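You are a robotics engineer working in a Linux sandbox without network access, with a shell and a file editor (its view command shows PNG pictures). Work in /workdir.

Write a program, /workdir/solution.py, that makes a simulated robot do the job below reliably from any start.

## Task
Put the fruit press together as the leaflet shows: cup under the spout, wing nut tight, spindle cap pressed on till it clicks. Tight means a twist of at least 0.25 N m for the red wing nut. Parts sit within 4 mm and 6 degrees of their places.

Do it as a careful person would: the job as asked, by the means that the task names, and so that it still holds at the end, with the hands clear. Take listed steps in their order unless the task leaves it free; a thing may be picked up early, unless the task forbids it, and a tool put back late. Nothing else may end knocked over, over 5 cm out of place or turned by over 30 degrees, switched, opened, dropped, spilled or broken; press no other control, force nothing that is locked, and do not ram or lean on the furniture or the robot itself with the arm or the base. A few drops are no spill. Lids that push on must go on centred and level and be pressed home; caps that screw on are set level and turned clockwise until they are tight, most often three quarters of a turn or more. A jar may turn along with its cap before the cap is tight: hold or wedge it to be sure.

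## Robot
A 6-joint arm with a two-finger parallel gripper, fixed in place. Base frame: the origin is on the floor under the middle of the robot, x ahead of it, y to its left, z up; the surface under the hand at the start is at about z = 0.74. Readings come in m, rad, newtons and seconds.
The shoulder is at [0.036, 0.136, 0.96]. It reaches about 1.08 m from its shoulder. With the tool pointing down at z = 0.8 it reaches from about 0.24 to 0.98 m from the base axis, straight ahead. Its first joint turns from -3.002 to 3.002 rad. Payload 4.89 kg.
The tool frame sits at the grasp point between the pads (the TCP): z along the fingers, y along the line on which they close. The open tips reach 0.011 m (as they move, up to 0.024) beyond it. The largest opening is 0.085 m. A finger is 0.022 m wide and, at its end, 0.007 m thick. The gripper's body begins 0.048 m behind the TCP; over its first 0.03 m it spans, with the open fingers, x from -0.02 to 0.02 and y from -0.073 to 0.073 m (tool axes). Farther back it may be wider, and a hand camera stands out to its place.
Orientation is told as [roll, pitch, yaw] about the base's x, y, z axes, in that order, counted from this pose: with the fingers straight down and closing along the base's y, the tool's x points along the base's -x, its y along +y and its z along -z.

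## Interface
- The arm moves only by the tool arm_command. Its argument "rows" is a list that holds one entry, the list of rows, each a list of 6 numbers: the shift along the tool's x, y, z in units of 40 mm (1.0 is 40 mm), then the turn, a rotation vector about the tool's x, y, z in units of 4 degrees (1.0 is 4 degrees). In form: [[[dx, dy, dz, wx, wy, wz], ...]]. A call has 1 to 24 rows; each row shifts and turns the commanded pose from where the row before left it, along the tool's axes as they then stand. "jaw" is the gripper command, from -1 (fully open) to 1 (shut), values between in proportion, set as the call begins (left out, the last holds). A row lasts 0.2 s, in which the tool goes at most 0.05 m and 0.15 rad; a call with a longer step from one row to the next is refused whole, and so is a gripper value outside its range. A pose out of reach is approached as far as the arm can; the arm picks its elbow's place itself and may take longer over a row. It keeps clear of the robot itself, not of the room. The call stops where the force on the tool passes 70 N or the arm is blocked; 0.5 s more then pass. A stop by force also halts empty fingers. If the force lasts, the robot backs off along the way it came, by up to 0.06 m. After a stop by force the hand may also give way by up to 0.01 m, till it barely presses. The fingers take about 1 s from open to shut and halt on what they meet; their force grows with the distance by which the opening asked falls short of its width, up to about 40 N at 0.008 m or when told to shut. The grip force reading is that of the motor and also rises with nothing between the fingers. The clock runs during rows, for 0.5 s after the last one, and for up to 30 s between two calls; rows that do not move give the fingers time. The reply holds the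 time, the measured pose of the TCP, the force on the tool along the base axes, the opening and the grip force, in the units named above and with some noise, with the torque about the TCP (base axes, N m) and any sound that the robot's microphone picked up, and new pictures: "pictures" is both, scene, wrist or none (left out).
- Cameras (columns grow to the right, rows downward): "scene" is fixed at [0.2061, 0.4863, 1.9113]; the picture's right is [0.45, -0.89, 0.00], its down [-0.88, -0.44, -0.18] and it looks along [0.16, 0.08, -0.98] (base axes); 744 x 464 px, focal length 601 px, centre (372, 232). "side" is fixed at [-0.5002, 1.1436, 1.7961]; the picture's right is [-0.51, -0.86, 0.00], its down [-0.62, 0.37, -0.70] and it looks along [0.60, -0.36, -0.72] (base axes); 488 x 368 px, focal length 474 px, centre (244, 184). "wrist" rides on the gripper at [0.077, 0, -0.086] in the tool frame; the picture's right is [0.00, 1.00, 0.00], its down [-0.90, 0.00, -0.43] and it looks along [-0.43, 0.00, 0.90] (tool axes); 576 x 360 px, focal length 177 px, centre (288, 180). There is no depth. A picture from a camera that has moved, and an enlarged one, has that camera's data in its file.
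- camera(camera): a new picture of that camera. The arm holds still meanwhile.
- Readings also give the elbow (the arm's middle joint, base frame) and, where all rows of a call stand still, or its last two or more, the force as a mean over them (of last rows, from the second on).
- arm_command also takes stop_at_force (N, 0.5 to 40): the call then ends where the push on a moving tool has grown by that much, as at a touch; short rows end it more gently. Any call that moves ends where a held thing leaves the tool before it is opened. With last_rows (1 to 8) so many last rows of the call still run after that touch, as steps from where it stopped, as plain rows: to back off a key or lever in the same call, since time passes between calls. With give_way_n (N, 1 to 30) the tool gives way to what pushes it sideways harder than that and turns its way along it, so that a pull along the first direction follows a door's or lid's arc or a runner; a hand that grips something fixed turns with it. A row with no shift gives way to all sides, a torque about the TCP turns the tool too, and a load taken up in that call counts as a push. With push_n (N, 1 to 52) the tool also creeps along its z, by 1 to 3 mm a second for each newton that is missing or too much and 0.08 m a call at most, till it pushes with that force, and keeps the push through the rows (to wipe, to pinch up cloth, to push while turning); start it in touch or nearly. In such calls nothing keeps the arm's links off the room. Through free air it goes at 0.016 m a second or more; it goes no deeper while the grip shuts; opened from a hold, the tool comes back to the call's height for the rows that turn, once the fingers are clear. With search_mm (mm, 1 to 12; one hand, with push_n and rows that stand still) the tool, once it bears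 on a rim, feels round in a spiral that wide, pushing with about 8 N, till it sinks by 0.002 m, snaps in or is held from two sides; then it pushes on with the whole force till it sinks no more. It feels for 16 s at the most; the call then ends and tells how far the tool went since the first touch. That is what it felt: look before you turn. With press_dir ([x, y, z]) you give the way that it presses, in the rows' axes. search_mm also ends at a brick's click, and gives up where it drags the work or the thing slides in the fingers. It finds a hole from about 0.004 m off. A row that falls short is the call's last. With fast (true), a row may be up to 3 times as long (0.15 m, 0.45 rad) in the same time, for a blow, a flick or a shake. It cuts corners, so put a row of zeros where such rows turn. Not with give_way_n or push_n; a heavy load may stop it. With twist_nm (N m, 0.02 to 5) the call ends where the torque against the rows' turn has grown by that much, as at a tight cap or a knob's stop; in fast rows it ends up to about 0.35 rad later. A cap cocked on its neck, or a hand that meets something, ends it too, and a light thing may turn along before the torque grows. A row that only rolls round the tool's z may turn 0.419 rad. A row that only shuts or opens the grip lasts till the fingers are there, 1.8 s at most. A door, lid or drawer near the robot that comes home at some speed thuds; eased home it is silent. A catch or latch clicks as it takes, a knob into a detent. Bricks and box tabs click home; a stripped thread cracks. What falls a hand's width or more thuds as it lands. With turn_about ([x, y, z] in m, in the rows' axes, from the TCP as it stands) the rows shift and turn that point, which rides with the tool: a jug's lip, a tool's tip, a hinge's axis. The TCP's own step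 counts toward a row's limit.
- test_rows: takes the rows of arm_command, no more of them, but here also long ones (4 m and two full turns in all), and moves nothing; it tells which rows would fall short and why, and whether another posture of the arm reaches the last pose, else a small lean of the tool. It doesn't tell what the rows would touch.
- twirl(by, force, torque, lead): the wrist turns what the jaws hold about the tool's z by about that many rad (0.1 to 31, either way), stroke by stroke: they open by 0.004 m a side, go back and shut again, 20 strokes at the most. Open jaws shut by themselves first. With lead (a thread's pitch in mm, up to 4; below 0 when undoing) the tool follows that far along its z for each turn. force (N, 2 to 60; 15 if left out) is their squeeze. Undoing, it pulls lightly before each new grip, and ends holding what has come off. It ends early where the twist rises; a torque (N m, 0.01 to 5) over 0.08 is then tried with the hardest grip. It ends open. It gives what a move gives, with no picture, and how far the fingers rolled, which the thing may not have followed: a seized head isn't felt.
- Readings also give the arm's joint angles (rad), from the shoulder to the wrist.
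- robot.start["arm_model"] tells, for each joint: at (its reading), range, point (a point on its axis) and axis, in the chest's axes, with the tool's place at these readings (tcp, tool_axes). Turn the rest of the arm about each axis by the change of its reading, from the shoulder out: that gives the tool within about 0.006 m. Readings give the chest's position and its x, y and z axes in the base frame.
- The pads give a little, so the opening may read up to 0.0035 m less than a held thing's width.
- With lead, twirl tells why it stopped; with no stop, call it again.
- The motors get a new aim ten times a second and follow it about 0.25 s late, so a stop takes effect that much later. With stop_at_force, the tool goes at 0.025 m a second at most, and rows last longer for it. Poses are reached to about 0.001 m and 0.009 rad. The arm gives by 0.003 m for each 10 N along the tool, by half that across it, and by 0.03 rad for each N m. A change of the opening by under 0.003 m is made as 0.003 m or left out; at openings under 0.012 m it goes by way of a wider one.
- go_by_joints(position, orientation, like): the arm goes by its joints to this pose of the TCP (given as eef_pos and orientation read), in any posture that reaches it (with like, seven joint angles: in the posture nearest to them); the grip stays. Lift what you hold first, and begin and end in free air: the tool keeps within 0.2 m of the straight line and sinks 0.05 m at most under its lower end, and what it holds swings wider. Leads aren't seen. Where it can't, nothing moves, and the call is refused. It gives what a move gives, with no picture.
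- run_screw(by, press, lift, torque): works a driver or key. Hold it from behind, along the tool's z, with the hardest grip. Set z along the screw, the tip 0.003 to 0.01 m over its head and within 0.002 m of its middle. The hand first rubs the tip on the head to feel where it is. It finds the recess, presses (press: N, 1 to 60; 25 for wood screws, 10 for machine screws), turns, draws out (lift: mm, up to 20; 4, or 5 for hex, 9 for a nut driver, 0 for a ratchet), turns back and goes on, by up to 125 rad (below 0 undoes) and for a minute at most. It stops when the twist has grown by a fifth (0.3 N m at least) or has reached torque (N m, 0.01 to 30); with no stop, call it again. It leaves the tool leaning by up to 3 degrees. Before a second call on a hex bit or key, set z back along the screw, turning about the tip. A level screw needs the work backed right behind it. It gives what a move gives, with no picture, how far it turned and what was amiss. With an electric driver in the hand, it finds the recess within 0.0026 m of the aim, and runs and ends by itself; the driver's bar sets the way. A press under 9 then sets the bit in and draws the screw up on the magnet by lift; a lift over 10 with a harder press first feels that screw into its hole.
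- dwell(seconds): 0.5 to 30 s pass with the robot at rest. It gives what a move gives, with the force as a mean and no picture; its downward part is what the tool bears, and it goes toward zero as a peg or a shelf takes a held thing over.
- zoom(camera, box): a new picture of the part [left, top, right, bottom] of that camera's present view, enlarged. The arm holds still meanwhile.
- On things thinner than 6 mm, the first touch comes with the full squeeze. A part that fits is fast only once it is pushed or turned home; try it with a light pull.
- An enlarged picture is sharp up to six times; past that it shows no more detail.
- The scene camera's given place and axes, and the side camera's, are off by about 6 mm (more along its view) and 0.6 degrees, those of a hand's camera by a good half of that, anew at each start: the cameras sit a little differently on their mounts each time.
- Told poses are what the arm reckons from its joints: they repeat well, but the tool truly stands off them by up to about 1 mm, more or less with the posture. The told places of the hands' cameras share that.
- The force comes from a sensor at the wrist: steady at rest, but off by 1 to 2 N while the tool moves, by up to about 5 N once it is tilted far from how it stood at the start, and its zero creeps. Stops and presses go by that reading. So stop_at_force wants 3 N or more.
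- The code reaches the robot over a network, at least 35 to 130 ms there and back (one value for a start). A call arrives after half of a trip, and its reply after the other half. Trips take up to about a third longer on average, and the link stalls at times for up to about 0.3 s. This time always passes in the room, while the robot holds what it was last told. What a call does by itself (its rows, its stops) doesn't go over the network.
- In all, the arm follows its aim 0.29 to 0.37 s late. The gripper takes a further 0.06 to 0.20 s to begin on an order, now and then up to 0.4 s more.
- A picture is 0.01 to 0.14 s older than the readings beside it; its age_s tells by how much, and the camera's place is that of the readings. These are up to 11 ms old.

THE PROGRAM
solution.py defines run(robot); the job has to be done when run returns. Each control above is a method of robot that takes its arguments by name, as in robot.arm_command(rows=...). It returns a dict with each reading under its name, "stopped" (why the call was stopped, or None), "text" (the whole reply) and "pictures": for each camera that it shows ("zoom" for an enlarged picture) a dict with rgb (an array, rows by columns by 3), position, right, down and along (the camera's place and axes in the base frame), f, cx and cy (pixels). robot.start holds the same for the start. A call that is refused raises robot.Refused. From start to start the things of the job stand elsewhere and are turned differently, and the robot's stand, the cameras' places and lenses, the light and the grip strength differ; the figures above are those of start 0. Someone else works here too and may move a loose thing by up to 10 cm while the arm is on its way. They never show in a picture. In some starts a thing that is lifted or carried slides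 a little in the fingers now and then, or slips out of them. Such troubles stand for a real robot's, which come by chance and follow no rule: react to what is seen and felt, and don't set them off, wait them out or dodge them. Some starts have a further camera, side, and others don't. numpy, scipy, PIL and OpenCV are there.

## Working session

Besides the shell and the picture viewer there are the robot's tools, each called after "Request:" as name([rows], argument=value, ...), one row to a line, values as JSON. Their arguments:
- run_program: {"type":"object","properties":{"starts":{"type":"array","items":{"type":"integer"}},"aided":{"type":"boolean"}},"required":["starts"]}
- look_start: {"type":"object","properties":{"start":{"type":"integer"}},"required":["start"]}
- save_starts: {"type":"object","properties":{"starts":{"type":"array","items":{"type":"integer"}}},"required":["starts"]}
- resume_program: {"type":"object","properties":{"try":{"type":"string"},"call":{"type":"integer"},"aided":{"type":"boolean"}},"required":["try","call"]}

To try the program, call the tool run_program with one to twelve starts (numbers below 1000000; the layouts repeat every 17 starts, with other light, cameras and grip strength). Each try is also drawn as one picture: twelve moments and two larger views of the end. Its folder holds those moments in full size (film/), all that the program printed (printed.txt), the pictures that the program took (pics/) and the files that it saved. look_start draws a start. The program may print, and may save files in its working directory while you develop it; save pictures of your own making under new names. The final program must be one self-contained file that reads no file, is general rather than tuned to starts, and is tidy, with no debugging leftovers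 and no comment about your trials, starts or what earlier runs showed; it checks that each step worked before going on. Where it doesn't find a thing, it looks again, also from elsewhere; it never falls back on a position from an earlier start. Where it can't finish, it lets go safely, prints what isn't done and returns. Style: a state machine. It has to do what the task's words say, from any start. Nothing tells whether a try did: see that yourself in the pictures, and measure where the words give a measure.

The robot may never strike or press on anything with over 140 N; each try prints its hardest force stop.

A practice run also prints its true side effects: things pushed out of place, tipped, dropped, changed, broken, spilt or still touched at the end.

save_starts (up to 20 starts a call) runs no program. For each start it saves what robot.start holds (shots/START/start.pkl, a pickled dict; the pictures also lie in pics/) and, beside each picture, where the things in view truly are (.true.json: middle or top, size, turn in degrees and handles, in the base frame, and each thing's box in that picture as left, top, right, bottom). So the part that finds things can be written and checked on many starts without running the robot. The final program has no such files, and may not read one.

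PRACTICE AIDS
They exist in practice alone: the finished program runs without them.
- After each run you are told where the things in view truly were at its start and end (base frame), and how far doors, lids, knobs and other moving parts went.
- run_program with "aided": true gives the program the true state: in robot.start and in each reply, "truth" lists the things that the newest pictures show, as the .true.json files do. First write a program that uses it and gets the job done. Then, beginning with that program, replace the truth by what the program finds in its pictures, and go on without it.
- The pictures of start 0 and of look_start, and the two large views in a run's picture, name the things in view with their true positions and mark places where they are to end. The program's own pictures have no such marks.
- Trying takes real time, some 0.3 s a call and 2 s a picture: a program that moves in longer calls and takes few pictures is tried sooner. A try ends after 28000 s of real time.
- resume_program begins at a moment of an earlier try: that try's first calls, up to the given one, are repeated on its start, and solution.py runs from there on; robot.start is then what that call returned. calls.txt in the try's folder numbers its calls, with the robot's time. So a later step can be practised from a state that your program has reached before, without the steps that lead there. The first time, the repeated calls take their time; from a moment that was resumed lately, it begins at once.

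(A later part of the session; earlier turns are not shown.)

```bash
cd /workdir && cat src/40_vision.py src/50_planning.py
```

```text
# ---------------------------------------------------------------- seeing

# Bounds on log(red / green), log(blue / green) and log(brightness), each counted from the room's grey.
COLOURS = {
    'red': ((0.6, -0.5, -2.5), (2.5, 0.25, 1)),
    'blue': ((-2, 0.15, -3.5), (-0.1, 2, 1)),
    'oak': ((0.17, -0.6, -1.8), (0.42, -0.26, 0.3)),
    'walnut': ((0.18, -0.33, -1.8), (0.55, -0.09, 0.1)),
    'pine': ((0.05, -0.4, -1), (0.21, -0.15, 0.7)),
    'white': ((-0.08, -0.16, 0.05), (0.1, 0.05, 2)),
    'ink': ((0.02, -0.6, -2), (2.5, -0.07, 0.15)),
    'iron': ((-0.12, -0.1, -1.6), (0.1, 0.14, -0.27)),
    'black': ((-0.25, -0.3, -9), (0.25, 0.3, -1.1)),
}

# How far a thing may stand from where it is thought to be, along and about its pivot's axes, which three of
# these six ways are searched, and the offsets from which the search sets out.
Play = namedtuple('Play', 'spread ways starts', defaults=[[np.eye(4)]])
ON_TABLE = Play(np.array([15, 15, 0.01, 1e-4, 1e-4, 0.2]), [0, 1, 5])
SEATED = Play(np.array([1.5, 1.5, 0.01, 0.01, 0.01, 0.05]), [0, 1, 5])
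THREADED = Play(np.array([0.5, 0.5, 5, 0.01, 0.01, 0.2]), [0, 2, 5],
                [flat(0, 0, up, i * np.pi / 16) for up in (-4, 0, 4) for i in range(-8, 8)])
ANY_WAY = Play(np.array([6, 6, 6, 0.08, 0.08, 0.15]), [0, 1, 2])
UPRIGHT = Play(np.array([3, 3, 0.01, 1e-4, 1e-4, 1e-4]), [0, 1, 5])
CAMERA_PLAY = np.array([4, 4, 4, 0.007, 0.007, 0.007])

Sighting = namedtuple('Sighting', 'mark thing')
LIKELY, SURE = 0.3, 0.5


def grey_of(picture):
    return np.median(np.log(picture['rgb'].reshape(-1, 3) + 6.0), axis=0)


def camera_pose(picture):
    axes = Rotation.from_matrix(np.c_[picture['right'], picture['down'], picture['along']])
    return pose(1000 * np.asarray(picture['position']), axes.as_rotvec())


def sample(image, pixels):
    """The image's values at sub-pixel places of any array shape; 0 outside it."""
    rows = pixels.reshape(len(pixels), -1, 2).astype(np.float32)
    return cv2.remap(image, rows, None, cv2.INTER_LINEAR).reshape(pixels.shape[:-1] + image.shape[2:])


class View:
    """A picture, its camera, and the things such as the hand that stand in its way."""

    def __init__(self, picture, correction, grey, screens=()):
        self.place = camera_pose(picture) @ correction
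        self.focal, self.centre = picture['f'], np.array([picture['cx'], picture['cy']]) - 0.5
        self.rgb, self.grey, self.screens = picture['rgb'].astype(np.float32), grey, list(screens)
        self.size = np.array(self.rgb.shape[1::-1])
        self.tint, self.memo = None, {}
        logs = cv2.GaussianBlur(np.log(self.rgb + 20), (0, 0), 0.9)
        self.slopes = cv2.Sobel(logs, -1, 1, 0, scale=0.1125), cv2.Sobel(logs, -1, 0, 1, scale=0.1125)

    @property
    def eye(self):
        return self.place[:3, 3]

    def project(self, points):
        local = carry(inverse(self.place), points)
        return local[..., :2] / np.maximum(local[..., 2:], 1.0) * self.focal + self.centre

    def rays(self, pixels):
        rays = np.c_[(pixels - self.centre) / self.focal, np.ones(len(pixels))] @ self.place[:3, :3].T
        return rays / np.linalg.norm(rays, axis=1)[:, None]

    def shows(self, pixels):
        return ((pixels > 3) & (pixels < self.size - 4)).all(-1)

    def scale(self, thing):
        """Pixels to the mm at a thing."""
        return self.focal / np.linalg.norm(thing.middle - self.eye)

    def edges(self, blur):
        """Per pixel, the edges' direction there as cosine and sine of the doubled angle, times their clearness."""
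        if blur not in self.memo:
            along_x, along_y = self.slopes
            doubled = np.dstack([(along_y ** 2 - along_x ** 2).sum(2), -2 * (along_x * along_y).sum(2)])
            doubled /= np.linalg.norm(doubled, axis=2, keepdims=True) + 0.05 ** 2
            self.memo[blur] = cv2.GaussianBlur(doubled, (0, 0), blur)
        return self.memo[blur]

    def tones(self):
        """Per pixel, the three numbers by which colours are told."""
        logs = np.log(cv2.GaussianBlur(self.rgb, (0, 0), 1) + 6) - self.grey
        return np.float32(logs @ np.array([[1, -1, 0], [0, -1, 1], [1 / 3, 1 / 3, 1 / 3]]).T)

    def colour(self, name, shade=0.0):
        """A mask of the pixels that have that colour, allowing for so much of shade or shine."""
        if (name, shade) not in self.memo:
            low, high = np.array(COLOURS[name]) + [(0, 0, -shade), (0, 0, shade / 2)]
            self.memo[name, shade] = cv2.inRange(self.tones, low, high).astype(np.float32) / 255
        return self.memo[name, shade]

    def tinted(self, thing):
        """The view with only those edges that have the thing's hue on one side."""
        view, points = copy.copy(self), surface(self, thing)[0]
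        if len(points):
            hue = np.median(sample(self.tones, self.project(points)), axis=0)[:2]
            apart = np.linalg.norm(self.tones[..., :2] - hue, axis=2) / max(0.5 * np.linalg.norm(hue), 0.15)
            view.tint = cv2.GaussianBlur(1 / (1 + apart ** 6), (0, 0), 1.5)
        return view

    def cover(self, things):
        """A mask of the pixels that these things and the screens fill."""
        mask = np.zeros(self.rgb.shape[:2], np.uint8)
        for thing in list(things) + self.screens:
            for corners in (carry(thing.place, solid) for solid in thing.shape.solids):
                if ((corners - self.eye) @ self.place[:3, 2]).min() > 10:
                    cv2.fillConvexPoly(mask, cv2.convexHull(np.round(self.project(corners)).astype(np.int32)), 1)
        return mask

    def unhidden(self, points, others):
        """Which of the points lie in the picture with nothing in front of them."""
        free = self.shows(self.project(points))
        away = np.linalg.norm(points - self.eye, axis=1)
        rays = (points - self.eye) / away[:, None]
        for other in self.screens + list(others):
            to = other.middle - self.eye
            near = free & ((rays @ to) ** 2 > to @ to - other.shape.radius ** 2)
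            if near.any():
                free[near] = other.cast(self.eye, rays[near])[0] > away[near] - 1.5
        return free


class Outline:
    """Points on those edges of a thing that a view shows, in the thing's own frame."""

    def __init__(self, view, thing, others=(), most=500, spacing=3):
        self.view, self.thing = view, thing
        shape, eye = thing.shape, carry(inverse(thing.place), view.eye)
        first, last = shape.corners[shape.edge_ends.T]
        facing = np.einsum('ekc,ec->ek', shape.edge_normals, eye - first) > 0
        sharp = shape.edge_normals.prod(1).sum(1) < 0.93
        edges = np.flatnonzero((facing[:, 0] != facing[:, 1]) | (sharp & facing.any(1)))
        first, span = first[edges], (last - first)[edges]
        lengths = np.linalg.norm(np.cross(span, first - eye), axis=1) / ((first - eye) ** 2).sum(1) * view.focal
        ends = np.cumsum(lengths)
        marks = np.arange(1, ends[-1], max(spacing, ends[-1] / most / 4))
        k = np.searchsorted(ends, marks)
        points, span = first[k] + span[k] * (1 - (ends[k] - marks) / lengths[k])[:, None], span[k]

        # An edge is real, and not a seam between two solids, where depth or slope differs on its two sides.
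        side = np.cross(points - eye, span)
        side *= 0.04 / np.linalg.norm(side, axis=1)[:, None]
        rays = np.vstack([points + side, points - side]) - eye
        away = np.linalg.norm(rays, axis=1)
        depth, normal, _ = shape.cast(eye, rays / away[:, None])
        behind, normal = (depth - away).reshape(2, -1), normal.reshape(2, -1, 3)
        real = (abs(behind.min(0)) < 0.6) & ((behind.max(0) > 2) | (normal.prod(0).sum(1) < 0.87))
        points, span = points[real], span[real]
        seen = view.unhidden(carry(thing.place, points), [other for other in others if other is not thing])
        self.points, self.tangents = points[seen], span[seen] / np.linalg.norm(span[seen], axis=1)[:, None]
        self.seen = seen.sum() / max(len(seen), 1)

    def pixels(self):
        """Where the points lie in the picture, and the edges' normals there."""
        pixels = self.view.project(carry(self.thing.place, self.points))
        along = self.view.project(carry(self.thing.place, self.points + 0.01 * self.tangents)) - pixels
        return pixels, along[:, ::-1] * (-1, 1) / (np.linalg.norm(along, axis=1)[:, None] + 1e-12)

    def match(self, reach):
        """For each point: the picture's normal, how many pixels along it the real edge lies, and its weight."""
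        pixels, normals = self.pixels()
        steps = np.arange(-2 * reach, 2 * reach + 0.1, 0.5)
        line = pixels[:, None] + steps[:, None] * normals[:, None]
        beside = 1.5 * normals[:, None, ::-1] * (-1, 1)
        slopes = [sum(sample(slope, line + k * beside) for k in (-1, 0, 1)) / 3 for slope in self.view.slopes]
        profile = np.linalg.norm(slopes[0] * normals[:, :1, None] + slopes[1] * normals[:, 1:, None], axis=-1)
        aligned = (profile ** 2 / (np.square(slopes).sum((0, 3)) + 1e-9))[:, 1:-1] ** 4
        left, here, right = profile[:, :-2], profile[:, 1:-1], profile[:, 2:]
        peak = (here >= left) * (here > right) * aligned
        if self.view.tint is not None:
            peak *= np.maximum(*(sample(self.view.tint, line[:, 1:-1] + k * normals[:, None]) for k in (-3, 3)))
        merit = peak * here / (here + 0.08) * np.exp(-0.5 * (steps[1:-1] / reach) ** 2)
        best = np.arange(len(merit)), merit.argmax(1)
        left, here, right = left[best], here[best], right[best]
        offsets = steps[1:-1][best[1]] + 0.25 * ((left - right) / np.minimum(left - 2 * here + right, -1e-9)).clip(-1, 1)
        return normals, offsets, peak[best] * here ** 2 / (here ** 2 + 0.03 ** 2)

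    def support(self):
        """The share of the outline under which the picture has an edge."""
        if len(self.points) < 8:
            return 0.0
        leeway = max(1.0, 0.5 * self.view.scale(self.thing))
        _, offsets, weights = self.match(leeway)
        return np.mean(np.exp(-(offsets / leeway) ** 4) * np.sqrt(weights))


def fit(things, views, others, play, reaches=(1.5, 1, 0.7, 0.5), camera_play=None):
    """Moves the things till their outlines lie on the views' edges, which are sought within each reach in turn.

    With camera_play the views' common camera moves too, and its move is returned."""
    def states():
        return [thing.place @ thing.pivot for thing in things] + [camera]

    camera = np.eye(4)
    priors = states()
    spreads = np.concatenate([play.spread] * len(things) + [np.full(6, 1e-9) if camera_play is None else camera_play])
    for turn, reach in enumerate(reaches):
        if turn % 3 == 0:
            outlines = [(i, Outline(view, thing, others)) for i, thing in enumerate(things) for view in views]
        moved = [inverse(prior) @ now for prior, now in zip(priors, states())]
        normal = np.diag(spreads ** -2.0)
        pull = -np.concatenate([np.r_[T[:3, 3], turn_of(T)] for T in moved]) / spreads ** 2
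        for i, outline in outlines:
            if len(outline.points) < 8:
                continue
            view, thing = outline.view, outline.thing
            pixels = np.clip(reach * view.scale(thing), 1.2, 30)
            across, offsets, weights = outline.match(pixels)
            weights *= (1 + (offsets / (0.7 * pixels)) ** 2) ** -2 / pixels ** 2
            relative = inverse(view.place) @ thing.place
            local = carry(relative, outline.points)
            rate = np.c_[across, -(across * local[:, :2]).sum(1) / local[:, 2]] * view.focal / local[:, 2:]
            own = rate @ (relative @ thing.pivot)[:3, :3]
            levers = carry(inverse(thing.pivot), outline.points)
            slope = np.c_[own, np.cross(levers, own), -rate, -np.cross(local, rate)]
            index = np.r_[6 * i:6 * i + 6, -6:0]
            normal[np.ix_(index, index)] += slope.T @ (slope * weights[:, None])
            pull[index] += slope.T @ (weights * offsets)
        *steps, camera_step = [pose(s[:3], s[3:]) for s in np.linalg.solve(normal, pull).reshape(-1, 6)]
        for thing, step in zip(things, steps):
            thing.place = thing.place @ thing.pivot @ step @ inverse(thing.pivot)
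        camera = camera @ camera_step
        for view in views:
            view.place = view.place @ camera_step
    return camera


def settle(thing, view, others, play, span):
    """Searches within a span, from coarse to fine, for the place at which the outline meets the most edges."""
    outline, spacing, scale = Outline(view, thing, others, most=200), span / 3, view.scale(thing)
    points = carry(inverse(thing.pivot), outline.points)
    grid = np.zeros((343, 6))
    grid[:, play.ways] = list(itertools.product(range(-3, 4), repeat=3))
    grid[:, 3:] /= max(40, np.linalg.norm(points, axis=1).max(initial=0))
    while len(points) >= 8 and spacing > max(0.4, 0.4 / scale):
        steps = spacing * grid
        moved = points @ Rotation.from_rotvec(-steps[:, 3:]).as_matrix() + steps[:, None, :3]
        edges = sample(view.edges(np.ceil(spacing * scale) / 2), view.project(carry(thing.place @ thing.pivot, moved)))
        merit = -((edges @ (1, -1j)) * (outline.pixels()[1] @ (1, 1j)) ** 2).real.mean(1)
        best = steps[np.argmax(merit - 1e-4 * np.linalg.norm(grid, axis=1))]
        thing.place = thing.place @ thing.pivot @ pose(best[:3], best[3:]) @ inverse(thing.pivot)
        spacing /= 3


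def surface(view, thing, others=(), most=60):
    """Points on the thing's visible surface, and the names of their colours."""
    corners = view.project(thing.corners).clip(0, view.size)
    pixels = np.stack(np.meshgrid(*np.linspace(corners.min(0), corners.max(0), most).T), -1).reshape(-1, 2)
    rays = view.rays(pixels)
    depth, _, solid = thing.cast(view.eye, rays)
    hit = (solid >= 0) & np.isin(thing.shape.colours[solid], list(COLOURS))
    points, names = view.eye + rays[hit] * depth[hit, None], thing.shape.colours[solid[hit]]
    seen = view.unhidden(points, [other for other in others if other is not thing])
    return points[seen], names[seen]


def colour_share(view, thing, others=()):
    """The share of the thing's visible surface that has the right colour."""
    points, names = surface(view, thing, others, 30)
    right = [sample(view.colour(name, 0.5), view.project(points[names == name])).sum() for name in set(names)]
    return sum(right) / max(len(points), 1)


def marks_from_above(thing, step):
    """What the thing shows from straight above: per channel, points about its middle and their values."""
    size = int(2 * thing.shape.radius / step) + 4
    above = dict(position=(thing.middle + 1e4 * Z) / 1000, right=X, down=-Y, along=-Z, f=1e4 / step,
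                 cx=size / 2 + 4, cy=size / 2 + 4, rgb=np.zeros((size + 8, size + 8, 3)))
    view = View(above, np.eye(4), 0)
    points, names = surface(view, thing)
    marks = {name: (points[names == name], np.ones((names == name).sum()) / (names == name).sum() / len(set(names))) for name in set(names)}
    outline = Outline(view, thing, spacing=0.7)
    along = outline.tangents @ thing.place[:3, :3].T @ (1, 1j, 0)
    marks['edge'] = carry(thing.place, outline.points), along ** 2 / len(along)
    return {name: (points - thing.middle * (1, 1, 0), values) for name, (points, values) in marks.items()}


def guesses(view, thing, known, area, step, count):
    """The places in an area (centre, radius) where the view's colours and edges best resemble the thing's."""
    half = int(thing.shape.radius / step) + 2
    cells = int(area[1] / step) + half
    offsets = np.arange(-cells, cells + 1) * step
    ground = np.stack(np.meshgrid(area[0][0] + offsets, area[0][1] + offsets, [0]), -1)[:, :, 0]
    unexplained = 1 - view.cover(known)
    blur = step * view.focal / np.linalg.norm(view.eye - (*area[0][:2], TABLE)) / 2

    def plan(name, height):
        pixels = view.project(ground + height * Z)
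        if name != 'edge':
            image = sample(view.colour(name) * unexplained, pixels)
            return image - 0.8 * cv2.GaussianBlur(image, (0, 0), half / 3)
        edges = sample(view.edges(blur) * unexplained[..., None], pixels) @ (1, 1j)
        x_axis = np.gradient(pixels, axis=1) @ (1, 1j)
        return max(1, blur) * edges * np.exp(-2j * np.angle(x_axis))

    turns = thing.kind.turns if tilt_of(thing.place) < 0.3 else 1
    yaws = wrap(np.arange(0, 40, turns or 40) * np.pi / 20) / (turns or 1)
    if thing.kind is LEAFLET:
        yaws = np.arctan2(area[0][1], area[0][0]) + np.linspace(-0.9, 0.9, 29)
    merit = np.zeros((len(yaws),) + ground.shape[:2], np.float32)
    for name, (points, values) in marks_from_above(thing, step).items():
        levels = np.round(points[:, 2] / (4 * step))
        for level in set(levels):
            image, layer = plan(name, points[levels == level, 2].mean()), levels == level
            for i, yaw in enumerate(yaws):
                column, row, _ = np.round(carry(flat(0, 0, 0, yaw), points[layer]) / step + half).astype(int).T
                kernel = np.zeros((2 * half + 1,) * 2, complex)
                np.add.at(kernel, (row, column), values[layer] * np.exp(2j * yaw * (name == 'edge')))
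                merit[i] += cv2.filter2D(np.float32(image.real), -1, kernel.real)
                if name == 'edge':
                    merit[i] -= cv2.filter2D(np.float32(image.imag), -1, kernel.imag)

    merit *= np.hypot(*np.meshgrid(offsets, offsets)) < area[1]
    found = []
    while len(found) < count and merit.max() > 0.15:
        i, row, column = np.unravel_index(merit.argmax(), merit.shape)
        found.append(flat(*ground[row, column, :2], 0, yaws[i]) @ shifted(thing.place, -thing.middle * (1, 1, 0)))
        apart = abs(np.arange(len(yaws)) - i)
        merit[np.ix_(np.minimum(apart, len(yaws) - apart) <= len(yaws) // 8,
                     abs(offsets - offsets[row]) < half * step / 2, abs(offsets - offsets[column]) < half * step / 2)] = 0
    return found


def likeness(view, thing, others):
    """From 0 to 1, how well the view bears out that the thing is at its place."""
    outline = Outline(view, thing, others)
    return outline.support() * np.sqrt(colour_share(view, thing, others)) * min(1, 2 * outline.seen)


def refined(view, thing, others, play, span):
    """A copy of the thing, fitted to the view within a span of its place, with its likeness."""
    trial = copy.copy(thing)
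    settle(trial, view, others, play, span)
    fit([trial], [view], others, play)
    if not thing.kind.turns:
        trial.place = trial.place @ flat(0, 0, 0, -yaw_of(inverse(thing.place) @ trial.place))
    return Sighting(likeness(view, trial, others), trial)


def in_hand(view, part, tool, opening):
    """The likeliest sighting of a held part, which may have slid down between the pads or turned on them."""
    def sighting(place, reaches):
        held = Thing(crosswise, place)
        held.pivot = inverse(part.place) @ pads
        fit([held], [view], (), Play(np.array([2, 0.3, 3, sway, 0.06, sway]), []), reaches)
        mark = Outline(view, held).support() * sample(view.tint, view.project(carry(held.place, face))).mean() ** 2
        slide = held.place @ held.pivot
        doubt = np.linalg.norm((slide - pads)[:3, 3] * (0.025, 0.025, 0.005)) + 0.5 * gap(pads, slide)[1]
        return Sighting(mark - doubt, part.at(held.place))

    view, face = view.tinted(part), carry(inverse(part.place), surface(view, part)[0])
    pads, across = tool @ pose((fingertip(opening) - 8) * Z), part.place[:3, :3].T @ tool[:3, 1]
    crosswise, sway = part.shape.with_edges_along(across), np.ptp(part.shape.corners @ across) / 4000
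    turns = [turn * Y for turn in (0, -0.04, 0.04, -0.08, 0.08)] + [sway * way for way in (X, -X, Z, -Z) if sway > 0.02]
    starts = [shifted(pads @ pose(turn=turn) @ inverse(pads) @ part.place, -down * Z) for down in (0, 3, 6, 9) for turn in turns]
    best = likeliest([sighting(place, (2.5, 2, 1.5, 1, 0.7, 0.5)) for place in starts])
    return likeliest([best, sighting(best.thing.place, (4, 3, 2, 1.5, 1, 0.7, 0.5))])


def let_down(view, part, others, play, height):
    """The likeliest sighting of a part that was let go at its place, but may be caught up to so high, or aslant."""
    seated = likeliest([refined(view, part.at(part.place @ start), others, play, 4) for start in play.starts])
    if not height:
        return seated
    starts = [pose(up * Z, 0.09 * way) for up in np.arange(2, height, 5) for way in (0 * X, X, -X, Y, -Y)]
    mark, caught = likeliest([refined(view, part.at(part.place @ start), others, ANY_WAY, 4) for start in starts])
    offset = inverse(part.place) @ caught.place
    return Sighting(mark, caught) if mark > seated.mark + 0.17 and (offset[2, 3] > 3.5 or tilt_of(offset) > 0.06) else seated


def detect(view, thing, known, area, count=5):
    """Sightings of a resting thing wherever in the area the view may show it."""
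    step = max(2.0, thing.shape.radius / 25)
    return [refined(view, thing.at(place), known, ON_TABLE, max(1.5 * step, 0.08 * thing.shape.radius))
            for place in guesses(view, thing, known, area, step, count)]


def likeliest(sightings):
    return max(sightings, key=lambda sighting: sighting.mark)
# ---------------------------------------------------------------- planning

# How the hand holds a part: the tool's pose in the part's frame, the pinch, and how far the tool leans.
Hold = namedtuple('Hold', 'tool pinch pitch')
LET_GO = 3.5
LEANS = np.radians([0, 15, 30, 45, 60])


def hand_at(tool, opening):
    return Thing(hand_shape(round(opening)), tool)


def room(tool, opening, things, load=None, within=25):
    """The least room that the hand, the arm and a held thing (placed in the tool's frame) have among the things."""
    joints = posture(tool).joints
    arm = np.vstack([np.linspace(a, b + 15 * unit(b - a), 12) for a, b in zip(joints, joints[1:])])
    moving = [hand_at(tool, opening)] + ([load.at(tool @ load.place)] if load else [])
    least = min([arm[:, 2].min() - ARM_RADIUS - TABLE] + [part.corners[:, 2].min() - TABLE for part in moving])
    for thing in things:
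        least = min([least, thing.distance(arm, within + ARM_RADIUS) - ARM_RADIUS]
                    + [part.apart(thing, within) for part in moving])
    return least


def holds(thing, pinches, lean):
    """The holds that lean so far on the thing. On one that has tipped over, the pads are raised clear of the table."""
    for pinch, pitch, flip in itertools.product(pinches, {-lean, lean}, (1, -1)):
        down = carry(pose(turn=pitch * pinch.across), pinch.down)
        corner = max(10 * np.cos(pitch) + 8.5 * abs(np.sin(pitch)), 7.5 * np.cos(pitch) + 11 * abs(np.sin(pitch)))
        pad_middle = pinch.tip - corner * pinch.down
        tool = frame(pad_middle - (fingertip(pinch.width) - 10) * down, flip * pinch.across, down)
        if tilt_of(thing.place) > 0.5:
            sunk = TABLE + 1.5 - hand_at(thing.place @ tool, pinch.width).corners[:, 2].min()
            tool = shifted(tool, np.clip(sunk, 0, 11) * thing.place[2, :3])
        yield Hold(tool, pinch, pitch)


def awkwardness(tool, opening, lift, things, tightest=0.3):
    """What it costs to put the hand there and to lift it so high; infinite if it has less room than the tightest."""
    if not (reachable(tool) and reachable(shifted(tool, lift * Z))):
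        return np.inf
    free, arm = np.inf, posture(tool)
    for up in np.arange(0, lift, 20):
        free = min(free, room(shifted(tool, up * Z), opening, things, within=15))
        if free < tightest:
            return np.inf
    return 6 / (max(free, 0) + 1) + max(0, arm.stretch - 760) / 40 + 0.2 * abs(arm.roll)


def takeable(thing, things, leans=LEANS[:4]):
    return any(awkwardness(thing.place @ hold.tool, hold.pinch.opening, 25, things) < np.inf
               for lean in leans for hold in holds(thing, thing.kind.pinches, lean))


def best_hold(thing, pinches, goals, hover, things, leans=LEANS):
    """The least awkward hold that serves both where the thing lies and at one of the goals, with that goal."""
    options = []
    for lean in leans:
        costs = {}
        for hold in holds(thing, pinches, lean):
            cost = 6 * abs(hold.pitch) + awkwardness(thing.place @ hold.tool, hold.pinch.opening, 25, things)
            for goal in goals if cost < np.inf else ():
                key = tuple(np.round(goal @ hold.tool, 2).ravel())
                if key not in costs:
                    costs[key] = awkwardness(goal @ hold.tool, hold.pinch.width + LET_GO, hover, things, -1.2)
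                options.append((cost + costs[key], hold, goal))
        cost, hold, goal = min(options, key=lambda option: option[0], default=(np.inf, None, None))
        if cost < 6 * lean + 4.5:
            break
    return (hold, goal) if cost < np.inf else None


def swing(start, end):
    """Poses along an arc round the shoulder that turn the wrist the way round in which its range allows."""
    first, last = posture(start), posture(end)
    sweep = wrap(last.swing - first.swing)
    twist = first.roll - last.roll
    unswung = turned(turned(end, -twist * Z, end[:3, 3]), -sweep * Z, SHOULDER)
    count = int(max(gap(start, end)[0] / 40, (abs(sweep + twist) + gap(start, unswung)[1]) / 0.14)) + 1
    way = [(between(start, unswung, i / count), i / count) for i in range(count + 1)]
    return [drawn_in(turned(turned(T, share * twist * Z, T[:3, 3]), share * sweep * Z, SHOULDER)) for T, share in way]


def route(start, end, opening, things, load=None):
    """The lowest level way from above one pose to above another that passes clear of the things."""
    lowest = max(start[2, 3], end[2, 3])
    for height in np.arange(lowest, TABLE + 460, 25):
        way = swing(*(shifted(T, (height - T[2, 3]) * Z) for T in (start, end)))
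        margins = np.minimum(18, 6 + np.array([min(gap(T, way[0])[0], gap(T, way[-1])[0]) for T in way]) / 4)
        if all(room(T, opening, things, load, 20) > margin for T, margin in zip(way, margins)):
            return way
    return swing(*(shifted(T, (max(lowest, TABLE + 460) - T[2, 3]) * Z) for T in (start, end)))


def lifted_clear(tool, opening, things, load=None):
    """The pose, drawn within reach and lifted till it is clear of the things."""
    while room(drawn_in(tool), opening, things, load) < 20 and tool[2, 3] < TABLE + 460:
        tool = shifted(tool, 20 * Z)
    return drawn_in(tool)


def vantage(point, height, roll, things):
    """A clear tool pose over a point, at least so high, with the wrist at about that roll."""
    level = frame((*point[:2], height), np.cross(Z, heading(np.arctan2(point[1], point[0]))), -Z)
    return lifted_clear(turned(level, (posture(level).roll - roll) * Z, level[:3, 3]), FULL_OPENING, things)


def sighting_pose(tool, point):
    """The pose, shifted sideways till the camera sees the point along the fingers, and so past what they hold."""
    away = point - carry(tool, CAMERA_MOUNT[:3, 3])
    return shifted(tool, away - tool[:3, 2] * away[2] / tool[2, 2])
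```

```bash
cd /workdir && cat dev/hooks.py dev/mm.py dev/truth.py dev/sm.py dev/ed.py dev/resume.py; sed -n 222,236p src/70_job.py
```

```text
# ---- dev hooks
import pickle, time, os, sys, traceback, base64
np.set_printoptions(precision=2, suppress=True, linewidth=200)
DEV = dict(calls=0, n=0, job=None, views=[])
KNOWN = ('time_s', 'eef_pos', 'orientation', 'force', 'mean force', 'wrist_torque', 'grip_width', 'finger_force', 'joint angles', 'elbow', "joints allow a turn about the tool's z of", 'chest position', 'chest axes', 'truth', '')
_log = []
_print = print
def print(*a, **k):
    line = ' '.join(str(x) for x in a); _log.append(line)
    if line.startswith(('Giving', 'Not fitted', 'The press', '!')): _print(line)
def fmt(T): return '[%.1f %.1f %.1f | %.1f %.1f %.1f]' % (*T[:3, 3], *np.degrees(turn_of(T)))
def _wrap_robot(robot):
    class R:
        start = robot.start; Refused = robot.Refused
        def __getattr__(s, n):
            f = getattr(robot, n)
            def g(**k):
                r = f(**k); DEV['calls'] += 1
                if 'truth' in r and r['truth']: DEV['truth'] = r['truth']
                if n in ('zoom', 'camera'): DEV['piccall'] = DEV['calls']
                else:
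                    extra = {a: b for a, b in k.items() if a != 'rows'}
                    snd = [l for l in r['text'].split('\n') if l.split(':')[0] not in KNOWN]
                    snd = [l.replace('the force on the tool changed by as much as was asked', 'touch').replace("; the commanded pose now lies on the row's line, as far along as the tool got", '') for l in snd]
                    if r['stopped'] or snd or (extra and 'fast' not in extra) or DEV.get('verbose'):
                        print('   #%d t%.1f' % (DEV['calls'], r['time_s']), *('%s=%.2f' % x for x in extra.items() if x[0] != 'fast'), 'z%.1f' % (r['eef_pos'][2] * 1e3 - 740), 'F', r['force'], 'M', r['wrist_torque'], 'w%.1f/%.0fN' % (r['grip_width'] * 1e3, r['finger_force']), *snd, 'STOP' if r['stopped'] else '')
                return r
            return g
    return R()
_look = Cameras.look
def look(self, name, points=None):
    v = _look(self, name, points); v.truth = DEV.get('truth'); v.call = DEV['calls']; v.n = DEV['n']; DEV['n'] += 1; v.tool, v.opening = self.arm.tool, self.arm.opening; DEV['views'].append(v); return v
Cameras.look = look
def _overlay(v, things, name):
    DEV['shots'][v.call] = dict(name=name, n=v.n, place=v.place, grey=v.grey, tool=v.tool, opening=v.opening, things=[(t.kind.name, t.place) for t in things], held=[(t.kind.name, t.place) for t in v.screens if t.kind], truth=v.truth)
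_likeness = likeness
def likeness(view, thing, others):
    m = _likeness(view, thing, others); DEV.setdefault('marks', []).append((thing.kind.name if thing.kind else '?', m)); return m
_centre = World.centre
def centre(self, view):
    st = self.first(STAND); p0 = st.place; ok = _centre(self, view); end = Thing(SPINDLE_END, st.place)
    print('   centre %.2f' % Outline(view, end, self.riders(st)).support(), fmt(inverse(p0) @ st.place)); return ok
World.centre = centre
def dump(job, state):
    T = job.world.things + ([job.part] if job.part is not None and job.part not in job.world.things else [])
    ix = lambda t: None if t is None else T.index(t)
    return dict(state=state, things=[(t.kind.name, t.place, ix(t.carrier), t in job.world.things) for t in T], fitted={k: ix(v) for k, v in job.fitted.items()},
                part=ix(job.part), step=job.step and job.step.name, hold=job.hold and (job.hold.tool, tuple(job.hold.pinch), job.hold.pitch), goal=job.goal,
                load=job.load and job.load.place, pinched=job.arm.pinched_to, stepdef=job.step and (job.step.name, job.step.kind.name, job.step.base and job.step.base.name, job.step.place, job.step.hover, job.step.short), corr=job.cameras.corrections, greys=job.cameras.greys, tool=job.arm.tool, bearing=job.bearing,
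                whole={k: {a: (b if a != 'rgb' else b.shape) for a, b in p.items()} for k, p in job.cameras.whole.items()},
                extra={k: v for k, v in vars(job).items() if k in ('calibrated', 'tries', 'turned', 'strokes')}, footprints=job.world.footprints)
def restore(job, d):
    K = {k.name: k for k in globals().values() if isinstance(k, Kind)}
    T = [Thing(K[n].shape, p, K[n]) for n, p, c, _ in d['things']]
    for t, (_, _, c, _) in zip(T, d['things']): t.carrier = None if c is None else T[c]
    job.world.things = [t for t, x in zip(T, d['things']) if x[3]]; job.fitted = {k: T[v] for k, v in d['fitted'].items()}
    job.part = None if d['part'] is None else T[d['part']]; job.step = next((s for s in STEPS if s.name == d['step']), d.get('stepdef') and Step(d['stepdef'][0], K[d['stepdef'][1]], K.get(d['stepdef'][2]), *d['stepdef'][3:])); job.arm.pinched_to = d.get('pinched')
    job.hold = d['hold'] and Hold(d['hold'][0], Pinch(*d['hold'][1]), d['hold'][2]); job.goal = d['goal']
    job.load = None if d['load'] is None else job.part.at(d['load'])
    job.cameras.corrections, job.cameras.greys, job.arm.tool, job.bearing = d['corr'], d['greys'], d['tool'], d['bearing']
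    job.cameras.whole = {k: {**p, 'rgb': np.zeros(p['rgb'], np.uint8)} for k, p in d['whole'].items()}
    vars(job).update(d['extra']); job.world.footprints = d['footprints']
def truth_things(things):
    out = []
    for t in things:
        c = np.array(t['centre']) * 1e3; y = np.radians(t['yaw']); n = t['name']; z = t['foot_top_z'][0] * 1e3
        if n == 'press stand': y -= np.pi / 2; out.append((STAND, flat(*(c - 42 * heading(y))[:2], z, y), t))
        elif 'cup' in n: out.append((CUP, flat(*c[:2], z, y), t))
        elif 'pan' in n: y -= np.pi / 2; out.append((PAN, flat(*(c - 18.5 * heading(y))[:2], z, y), t))
        elif 'cage' in n: out.append((CAGE, flat(*c[:2], z, y + np.pi / 10), t))
        elif n == 'stave': out.append((STAVE, flat(*c[:2], z, y), t))
        elif 'board' in n: y += np.pi / 2; out.append((BOARD, flat(*(c - 28 * heading(y))[:2], z, y), t))
        elif 'block' in n: out.append((BLOCK, flat(*c[:2], z, y + np.pi / 2), t))
    return out
def _versus(job):
    s = ''; T = truth_things(DEV['truth']); L = job.world.all_of(STAND)[:1] + (job.world.all_of(CAGE)[:1] if 'cage' in job.fitted else []) + (job.world.all_of(PAN)[:1] if 'pan' in job.fitted and job.step.kind is BOARD else [])
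    if job.part is not None: L.append(job.part.at(job.arm.tool @ job.load.place) if job.load else job.part)
    for t in L:
        c = [(np.linalg.norm(P[:3, 3] - t.place[:3, 3]), P, d) for k, P, d in T if k is t.kind]
        if c and min(c, key=lambda x: x[0])[0] < 30:
            _, P, d = min(c, key=lambda x: x[0])
            s += ' T%s(%.1f %.1f %.1f %.0f t%s)' % (t.kind.name, *(t.place - P)[:3, 3], np.degrees(wrap(yaw_of(t.place) - yaw_of(P), 2 * np.pi / (t.kind.turns or 1000))), d['tilt'])
    return s
def _name(job): return '' if not job.step else job.step.name or ('^' if job.step.base else '~') + job.step.kind.name
def _traced(job, name):
    f = getattr(Job, name)
    def g():
        DEV['states'][DEV['calls']] = DEV['states'].get(DEV['calls']) or dump(job, name)
        DEV['views'].clear(); DEV['marks'] = []; t0 = time.process_time(); c0 = DEV['calls']
        before = {t: t.place for t in job.world.things}; load = job.load and job.load.place
        try: return f(job)
        finally:
            best = {}
            for k, m in DEV['marks']: best.setdefault(k, []).append(round(m, 2))
            s = '%s %s #%d-%d cpu%.1f' % (_name(job), name.upper(), c0, DEV['calls'], time.process_time() - t0)
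            s += ''.join(' %s:%s' % (k, ','.join('%.2f' % x for x in sorted(v)[::-1][:4])) for k, v in best.items())
            for t in job.world.things:
                if t in before and (t.carrier is None or t is job.part or t.kind is CAGE) and name != 'calibrate':
                    if gap(before[t], t.place)[0] > .02 and not (t.carrier and np.allclose(inverse(before[t.carrier]) @ before[t], inverse(t.carrier.place) @ t.place, atol=1e-3)):
                        s += ' d%s%s' % (t.kind.name, fmt(inverse(before[t]) @ t.place))
            if name == 'choose' and job.hold: s += ' pitch %.0f tip %s roll %.1f/%.1f' % (np.degrees(job.hold.pitch), job.hold.pinch.tip, posture(job.part.place @ job.hold.tool).roll, posture(job.arm.tool).roll)
            if job.load and load is not None and not np.allclose(load, job.load.place): s += ' slide' + fmt(job.load.place @ inverse(load))
            if name == 'calibrate': s += ' cam' + fmt(job.cameras.corrections['wrist']) + ' stand' + fmt(job.world.all_of(STAND)[0].place)
            if name == 'survey': s += '\n' + '; '.join('%s %.0f %.0f %.0f' % (t.kind.name, *t.place[:2, 3], np.degrees(yaw_of(t.place))) for t in job.world.things if t.kind is not STAVE)
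            if DEV.get('truth') and DEV['views']: s += _versus(job)
            if name != 'tick_off': print(s, flush=True)
            for v in DEV['views']: _overlay(v, job.world.things, '%s %s' % (_name(job), name))
            if DEV.get('stop') and DEV['stop'](job, name): raise SystemExit
    return g
def run(robot):
    DEV['states'] = {}; DEV['shots'] = {}
    r = _wrap_robot(robot)
    if DEV.get('resume'):
        d = pickle.loads(base64.b64decode(DEV['resume'])); DEV['calls'] = d['calls']
        r.start = {**robot.start, 'pictures': {k: {**p, 'rgb': np.zeros(p['rgb'], np.uint8)} for k, p in d['whole'].items()}}
        if 'eef_pos' not in r.start: r.start = {**r.dwell(seconds=0.5), 'pictures': r.start['pictures']}
    job = Job(r)
    for name in STATES: setattr(job, name, _traced(job, name))
    try:
        if DEV.get('resume'):
            restore(job, d); job.survey = getattr(job, DEV.get('state') or d['state'])
        job.run()
    except SystemExit: pass
    except Exception: print('!' + traceback.format_exc()[-700:])
    finally: open('log.txt', 'w').write('\n'.join(_log) + '\n'); import resource; _print('fitted', len(job.fitted), 'rss', resource.getrusage(resource.RUSAGE_SELF).ru_maxrss // 1024); pickle.dump(DEV['states'], open('states.pkl', 'wb')); pickle.dump(DEV['shots'], open('views.pkl', 'wb'))
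STATES = [n for n in 'abandon survey calibrate choose approach aim grasp carry align insert release check tick_off finish drag screw regrip tighten press retrieve recover'.split() if hasattr(Job, n)]
def final_errors(truth):
    T = truth_things(truth); S = [P for k, P, d in T if k is STAND]
    if not S: return 'no stand'
    out = []; st = []
    for k, P, d in T:
        L = inverse(S[0]) @ P
        if k is STAVE:
            e = min(((np.linalg.norm((L - G)[:3, 3]), abs(np.degrees(wrap(yaw_of(L) - yaw_of(G), np.pi)))) for G in (flat(0, 0, 84, i * np.pi / 5) @ flat(62, 0, 0, np.pi / 2) for i in range(10))))
            st.append((*e, d['tilt']))
        elif k is not STAND:
            G = {CUP: flat(124, 0, 16), PAN: flat(0, 0, 80), CAGE: flat(0, 0, 84), BOARD: flat(0, 0, 84), BLOCK: flat(0, 20 * np.sign(L[1, 3]), 120)}[k]
            per = {CUP: 1e-3, PAN: 2 * np.pi, CAGE: np.pi / 5}.get(k, np.pi)
            out.append('%s %.1f/%.0f/%s' % (k.name, np.linalg.norm((L - G)[:3, 3]), np.degrees(wrap(yaw_of(L), per)), d['tilt']))
    return ' '.join(out) + ' staves(%d) %s' % (len(st), st and '%.1f/%.0f/%.0f' % tuple(np.max(st, 0)))
_finish = Job.finish
def finish(self):
    r = _finish(self)
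    if DEV.get('truth'):
        self.cameras.look('scene'); print('!' + final_errors(DEV['truth']))
    return r
Job.finish = finish
# usage: mm.py cols scale run:call[:n] ...   (n: no dots; call may be a range a-b)
from truth import *
cols,sc=int(sys.argv[1]),float(sys.argv[2]); ims=[]
for a in sys.argv[3:]:
    r,cs,*o=a.split(':'); C=sorted(pickle.load(open(rundir(r)+'/views.pkl','rb')))
    for cc in cs.split(','):
        lo,hi=(list(map(int,cc.split('-')))*2)[:2]
        for c in [c for c in C if lo<=c<=hi] or [min(c for c in C if c>=lo)]:
            v,T,H=shot(r,c); im=drawn(v,T,H,1.5*max(1,sc),not o); k=sc*576/im.shape[1]; im=cv2.resize(im,None,fx=k,fy=k,interpolation=cv2.INTER_AREA)
            cv2.putText(im,'%s %d %s'%(r.split('_')[-1],c,v.d['name']),(4,14),0,.5,(0,255,255),1); ims.append(im[:int(360*sc)])
grid(ims,cols,'/workdir/pics/m1.png')
import json,pickle,numpy as np,sys
sys.path.insert(0,'/workdir/dev')
from lib import *
np.set_printoptions(precision=2,suppress=True,linewidth=170)
def truth_things(things):
    out=[]
    for t in things:
        c=np.array(t['centre'])*1e3; y=np.radians(t['yaw']); n=t['name']; z=t['foot_top_z'][0]*1e3
        if n=='press stand': y-=np.pi/2; out.append((STAND,flat(*(c-42*heading(y))[:2],z,y)))
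        elif 'cup' in n: out.append((CUP,flat(*c[:2],z,y)))
        elif 'pan' in n: y-=np.pi/2; out.append((PAN,flat(*(c-18.5*heading(y))[:2],z,y)))
        elif 'cage' in n: out.append((CAGE,flat(*c[:2],z,y+np.pi/10)))
        elif n=='stave': out.append((STAVE,flat(*c[:2],z,y)))
        elif 'board' in n: y+=np.pi/2; out.append((BOARD,flat(*(c-28*heading(y))[:2],z,y)))
        elif 'block' in n: out.append((BLOCK,flat(*c[:2],z,y+np.pi/2)))
    st=[T for k,T in out if k is STAVE]
    if len(st)==10: out.append((RACK,flat(*np.mean([T[:2,3] for T in st],0),740,yaw_of(st[0]))))
    return out
def layout(n):
    return truth_things(json.load(open(f'/workdir/shots/{n%17}/pics/000_scene.true.json'))['things'])
def grid(ims,cols,out):
    h=max(i.shape[0] for i in ims); w=max(i.shape[1] for i in ims); o=[]
    for i in ims:
        c=np.zeros((h,w,3),np.uint8); c[:i.shape[0],:i.shape[1]]=i; o.append(c)
    while len(o)%cols: o.append(np.zeros((h,w,3),np.uint8))
    cv2.imwrite(out,np.vstack([np.hstack(o[k:k+cols]) for k in range(0,len(o),cols)]))
def overlay(view,things,scale=1,step=None,colour=(0,255,0)):
    im=cv2.resize(view.rgb[:,:,::-1].astype(np.uint8),None,fx=scale,fy=scale,interpolation=cv2.INTER_CUBIC)
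    for t in things:
        o=Outline(view,t,things)
        for u,v in (o.pixels()[0]+.5)*scale: im[int(v),int(u)]=colour
    return im
import glob,os
def rundir(r):
    return sorted(glob.glob(f'/workdir/runs/{r}*'),key=len)[0] if not os.path.isdir(str(r)) else r
def pic(r,call,name='*'):
    f=glob.glob(f'{rundir(r)}/pics/{call:03d}_{name}.png')[0]
    d=json.load(open(f[:-4]+'.json')); d['rgb']=cv2.imread(f)[:,:,::-1].copy(); return d
def state(r,call):
    S=pickle.load(open(rundir(r)+'/states.pkl','rb')); k=max(c for c in S if c<=call); return S[k]
def world(d):
    K={k.name:k for k in globals().values() if isinstance(k,Kind)}
    T=[Thing(K[n].shape,p,K[n]) for n,p,c,_ in d['things']]
    for t,(_,_,c,_) in zip(T,d['things']): t.carrier=None if c is None else T[c]
    return T
KINDS={k.name:k for k in list(globals().values()) if isinstance(k,Kind)}
def shot(r,call):
    """view (as the program had it), things, held"""
    d=pickle.load(open(rundir(r)+'/views.pkl','rb'))[call]
    fs=[f for f in sorted(glob.glob(rundir(r)+'/pics/*.png'),key=lambda f:int(os.path.basename(f).split('_')[0])) if not os.path.basename(f).startswith('000')]
    n=max(x['n'] for x in pickle.load(open(rundir(r)+'/views.pkl','rb')).values())+1
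    f=fs[len(fs)-n+d['n']]
    p=json.load(open(f[:-4]+'.json')); p['rgb']=cv2.imread(f)[:,:,::-1].copy()
    v=View(p,inverse(camera_pose(p))@d['place'],d['grey'],[hand_at(d['tool'],d['opening'])]); v.d=d; v.pic=p
    mk=lambda L:[Thing(KINDS[n].shape,T,KINDS[n]) for n,T in L]
    return v,mk(d['things']),mk(d['held'])
def drawn(v,things,held=(),scale=1.5,dots=True):
    im=cv2.resize(v.rgb[:,:,::-1].astype(np.uint8),None,fx=scale,fy=scale,interpolation=cv2.INTER_CUBIC); A=list(things)+list(held)
    for t in A if dots else ():
        if not v.shows(v.project(t.corners)).any(): continue
        o=Outline(v,t,A,most=200,spacing=6)
        for u,w in (o.pixels()[0]+.5)*scale-.5: im[int(w):int(w)+2,int(u):int(u)+2]=(0,255,255) if t in held else (0,255,0)
    return im
def job_at(r,call=10**6):
    """a Job with the state of that moment, without a robot"""
    import types
    d=state(r,call); j=Job.__new__(Job); j.world=World(); T=world(d)
    j.world.things=[t for t,x in zip(T,d['things']) if x[3]]; j.fitted={k:T[v] for k,v in d['fitted'].items()}
    j.part=None if d['part'] is None else T[d['part']]; j.step=next((s for s in STEPS if s.name==d['step']),None)
    j.hold=d['hold'] and Hold(d['hold'][0],Pinch(*d['hold'][1]),d['hold'][2]); j.goal=d['goal']; j.load=None if d['load'] is None else j.part.at(d['load'])
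    j.bearing=d['bearing']; j.world.footprints=d['footprints']; j.tries=Counter(); j.d=d
    return j
# compact summary of a run: per step, the shorts / check marks / unusual states
import sys,re,glob
for r in sorted(sum((glob.glob('/workdir/runs/'+a) for a in sys.argv[1:]),[])):
    try: L=open(r+'/log.txt').read().split('\n')
    except Exception: print(r,'no log'); continue
    out=[]; cur=None; pend=''; seq=''
    ab=dict(CHOOSE='',APPROACH='a',AIM='i',GRASP='g',CARRY='c',ALIGN='l',INSERT='',RELEASE='',CHECK='',SCREW='s',REGRIP='',TIGHTEN='T',PRESS='P',DRAG='D')
    for l in L:
        m=re.match(r'(.*?) ?([A-Z]{3,}) #(\d+)-',l)
        if m:
            if m[1]!=cur:
                if cur: out.append('%s@%s %s'%(cur.replace('stave ','s'),c0,seq.replace('aigcl','')))
                cur,seq,c0=m[1],'',m[3]
            seq+=ab.get(m[2],'<%s@%s>'%(m[2].lower(),m[3]))+(pend if m[2]!='SCREW' else ''); pend=''
        elif l.startswith('   short'): pend+='%.0f,'%float(l.split()[1])
        elif l.startswith('   check'): v=[float(x) for x in re.findall(r'-?[\d.]+',l)]; pend+='(%.2f'%v[0]+(' %.0f %.0f %.0f %.0f %.0f %.0f'%tuple(v[1:]) if max(map(abs,v[1:]))>2.5 else '')+')'
        elif l.startswith("   centre"): pass
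        elif l.startswith(("Giving",'!','Trace')): pend+=' '+l[:60]
    out.append('%s@%s %s'%(cur,c0,seq+pend))
    print(r.split('/')[-1]+':',re.sub(r'(ig?s){3,}',lambda m:'s*%d'%m[0].count('s'),'; '.join(out))[:1500],'\n')
def sub(f,a,b,n=1):
    f='/workdir/'+f; s=open(f).read(); assert s.count(a)>=1,(f,a); open(f,'w').write(s.replace(a,b) if n==0 else s.replace(a,b,n))
def method(f,name,new,indent='    '):
    """replace a def (to the next def/class/comment at the same or lower indent)"""
    import re
    f='/workdir/'+f; s=open(f).read(); a=s.index('\n'+indent+'def '+name+'(')+1
    m=re.search(r'\n\n+(?=%s(def |@|# )|class |def |# |[A-Z_]+ = )'%indent if indent else r'\n\n+(?=\S)',s[a:]); b=a+m.start() if m else len(s.rstrip('\n'))
    open(f,'w').write(s[:a]+new.strip('\n')+s[b:] if new.strip() else s[:a].rstrip('\n')+s[b:])
G,M,R,V,P,A,W,J=['src/%s.py'%n for n in '10_geometry 20_models 30_robot_model 40_vision 50_planning 60_arm 65_world 70_job'.split()]
# usage: resume.py run call [state] [extra python]  -> builds solution.py that resumes there
import sys,glob,pickle,base64,subprocess
r=sorted(glob.glob(f'/workdir/runs/{sys.argv[1]}*'),key=len)[0]; S=pickle.load(open(r+'/states.pkl','rb')); c=int(sys.argv[2])
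d=dict(S[c],calls=c)
s="DEV['resume'] = %r\n"%base64.b64encode(pickle.dumps(d))
if len(sys.argv)>3 and sys.argv[3]: s+="DEV['state'] = %r\n"%sys.argv[3]
if len(sys.argv)>4: s+=sys.argv[4]+'\n'
open('/workdir/dev/_resume.py','w').write(s)
subprocess.run(['/workdir/dev/build.sh','dev/hooks.py','dev/_resume.py']+sys.argv[5:]); print(r,c,d['state'],d['step'])
    def adopt_nearer_stand(self):
        """Takes up drawing the stand within easy reach, or first setting aside what lies in its way."""
        world, stand = self.world, self.world.first(STAND)
        inward = np.arctan2(*(SHOULDER - stand.place[:3, 3])[1::-1])
        distance = max(44, reach_of(stand.place[:3, 3]) - EASY_REACH + 12)
        moves = [distance * heading(inward + a) for a in (0, 0.3, -0.3, 0.6, -0.6)]
        for place in world.clearings(stand, [stand.middle + move for move in moves], [yaw_of(stand.place)], 10):
            if self.adopt(Step('', STAND, None, place, 25), stand):
                return True
        for there in (stand.at(shifted(stand.place, move)) for move in moves):
            blockers = [thing for thing in world.without(stand) if thing.apart(there, 11) <= 10]
            if all(t.kind.pinches for t in blockers) and any(self.adopt_detour(t, avoid=[there]) for t in blockers):
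                return True
        return False
```

```bash
cd /workdir && grep -n "block 1" runs/024_start111/log.txt | cut -c1-260 | head -30; cd dev && python3 mm.py 3 1 024_start111:438-456
```

```text
363:block 1 CHOOSE #429-429 cpu0.4 pitch -0 tip [-23   0  18] roll -1.4/-1.4
365:block 1 APPROACH #429-432 cpu0.2 block:0.83 dblock[0.8 0.5 -0.0 | 0.0 -0.0 0.2] Tstand(-0.6 1.5 -0.2 1 t0) Tcage(-0.9 0.8 -0.1 -0 t0) Tblock(-0.8 0.4 -0.0 0 t0)
366:block 1 AIM #432-434 cpu0.1 block:0.86 dblock[0.5 -0.4 -0.0 | 0.0 -0.0 -0.5] Tstand(-0.6 1.5 -0.2 1 t0) Tcage(-0.9 0.8 -0.1 -0 t0) Tblock(-1.1 -0.2 -0.0 -0 t0)
369:block 1 GRASP #434-438 cpu0.0
371:block 1 CARRY #438-441 cpu0.4 cage:0.42 dstand[-0.2 0.2 0.0 | 0.0 0.0 -0.0] dcage[-0.1 -0.4 0.0 | -0.1 0.1 0.0] Tstand(-0.6 1.2 -0.2 1 t0) Tcage(-1.0 0.5 -0.1 -0 t0) Tblock(-0.9 -0.8 0.9 -0 t1)
372:block 1 ALIGN #441-443 cpu0.3 slide[-1.8 0.0 8.7 | -0.0 -0.3 0.0] Tstand(-0.6 1.2 -0.2 1 t0) Tcage(-1.0 0.5 -0.1 -0 t0) Tblock(-0.9 1.2 -8.1 1 t0)
373:block 1 ALIGN #443-445 cpu0.3 slide[-1.0 -0.0 5.7 | 0.0 0.3 -0.0] Tstand(-0.6 1.2 -0.2 1 t0) Tcage(-1.0 0.5 -0.1 -0 t0) Tblock(-1.9 1.2 -14.1 1 t0)
374:block 1 ALIGN #445-447 cpu0.3 slide[-1.7 -0.0 9.0 | 0.0 0.2 -0.0] Tstand(-0.6 1.2 -0.2 1 t0) Tcage(-1.0 0.5 -0.1 -0 t0) Tblock(-1.9 1.2 -23.1 -0 t1)
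375:block 1 ALIGN #447-449 cpu0.3 slide[-1.4 -0.0 5.9 | 0.0 0.4 -0.0] Tstand(-0.6 1.2 -0.2 1 t0) Tcage(-1.0 0.5 -0.1 -0 t0) Tblock(-2.9 2.2 -29.1 1 t1)
376:block 1 ALIGN #449-451 cpu0.2 slide[-1.9 0.0 9.5 | -0.0 0.3 0.0] Tstand(-0.6 1.2 -0.2 1 t0) Tcage(-1.0 0.5 -0.1 -0 t0)
377:block 1 ALIGN #451-453 cpu0.4 slide[-0.2 0.0 1.3 | 0.0 0.0 -0.0] Tstand(-0.6 1.2 -0.2 1 t0) Tcage(-1.0 0.5 -0.1 -0 t0)
382:block 1 INSERT #453-458 cpu0.1 Tstand(-0.6 1.2 -0.2 1 t0) Tcage(-1.0 0.5 -0.1 -0 t0)
384:block 1 RELEASE #458-460 cpu0.1
386:block 1 CHECK #460-461 cpu1.1 block:0.87,0.87,0.86,0.85 dblock[-2.1 -0.3 -0.0 | 0.0 -0.5 -0.0] Tstand(-0.6 1.2 -0.2 1 t0) Tcage(-1.0 0.5 -0.1 -0 t0) Tblock(-1.5 0.5 -0.1 0 t0)
576:!cup 1.6/-0/0 pan 1.3/1/0 cage 2.2/1/0 board 1.1/0/0 block 1.9/-0/0 staves(10) 3.3/1/0
```

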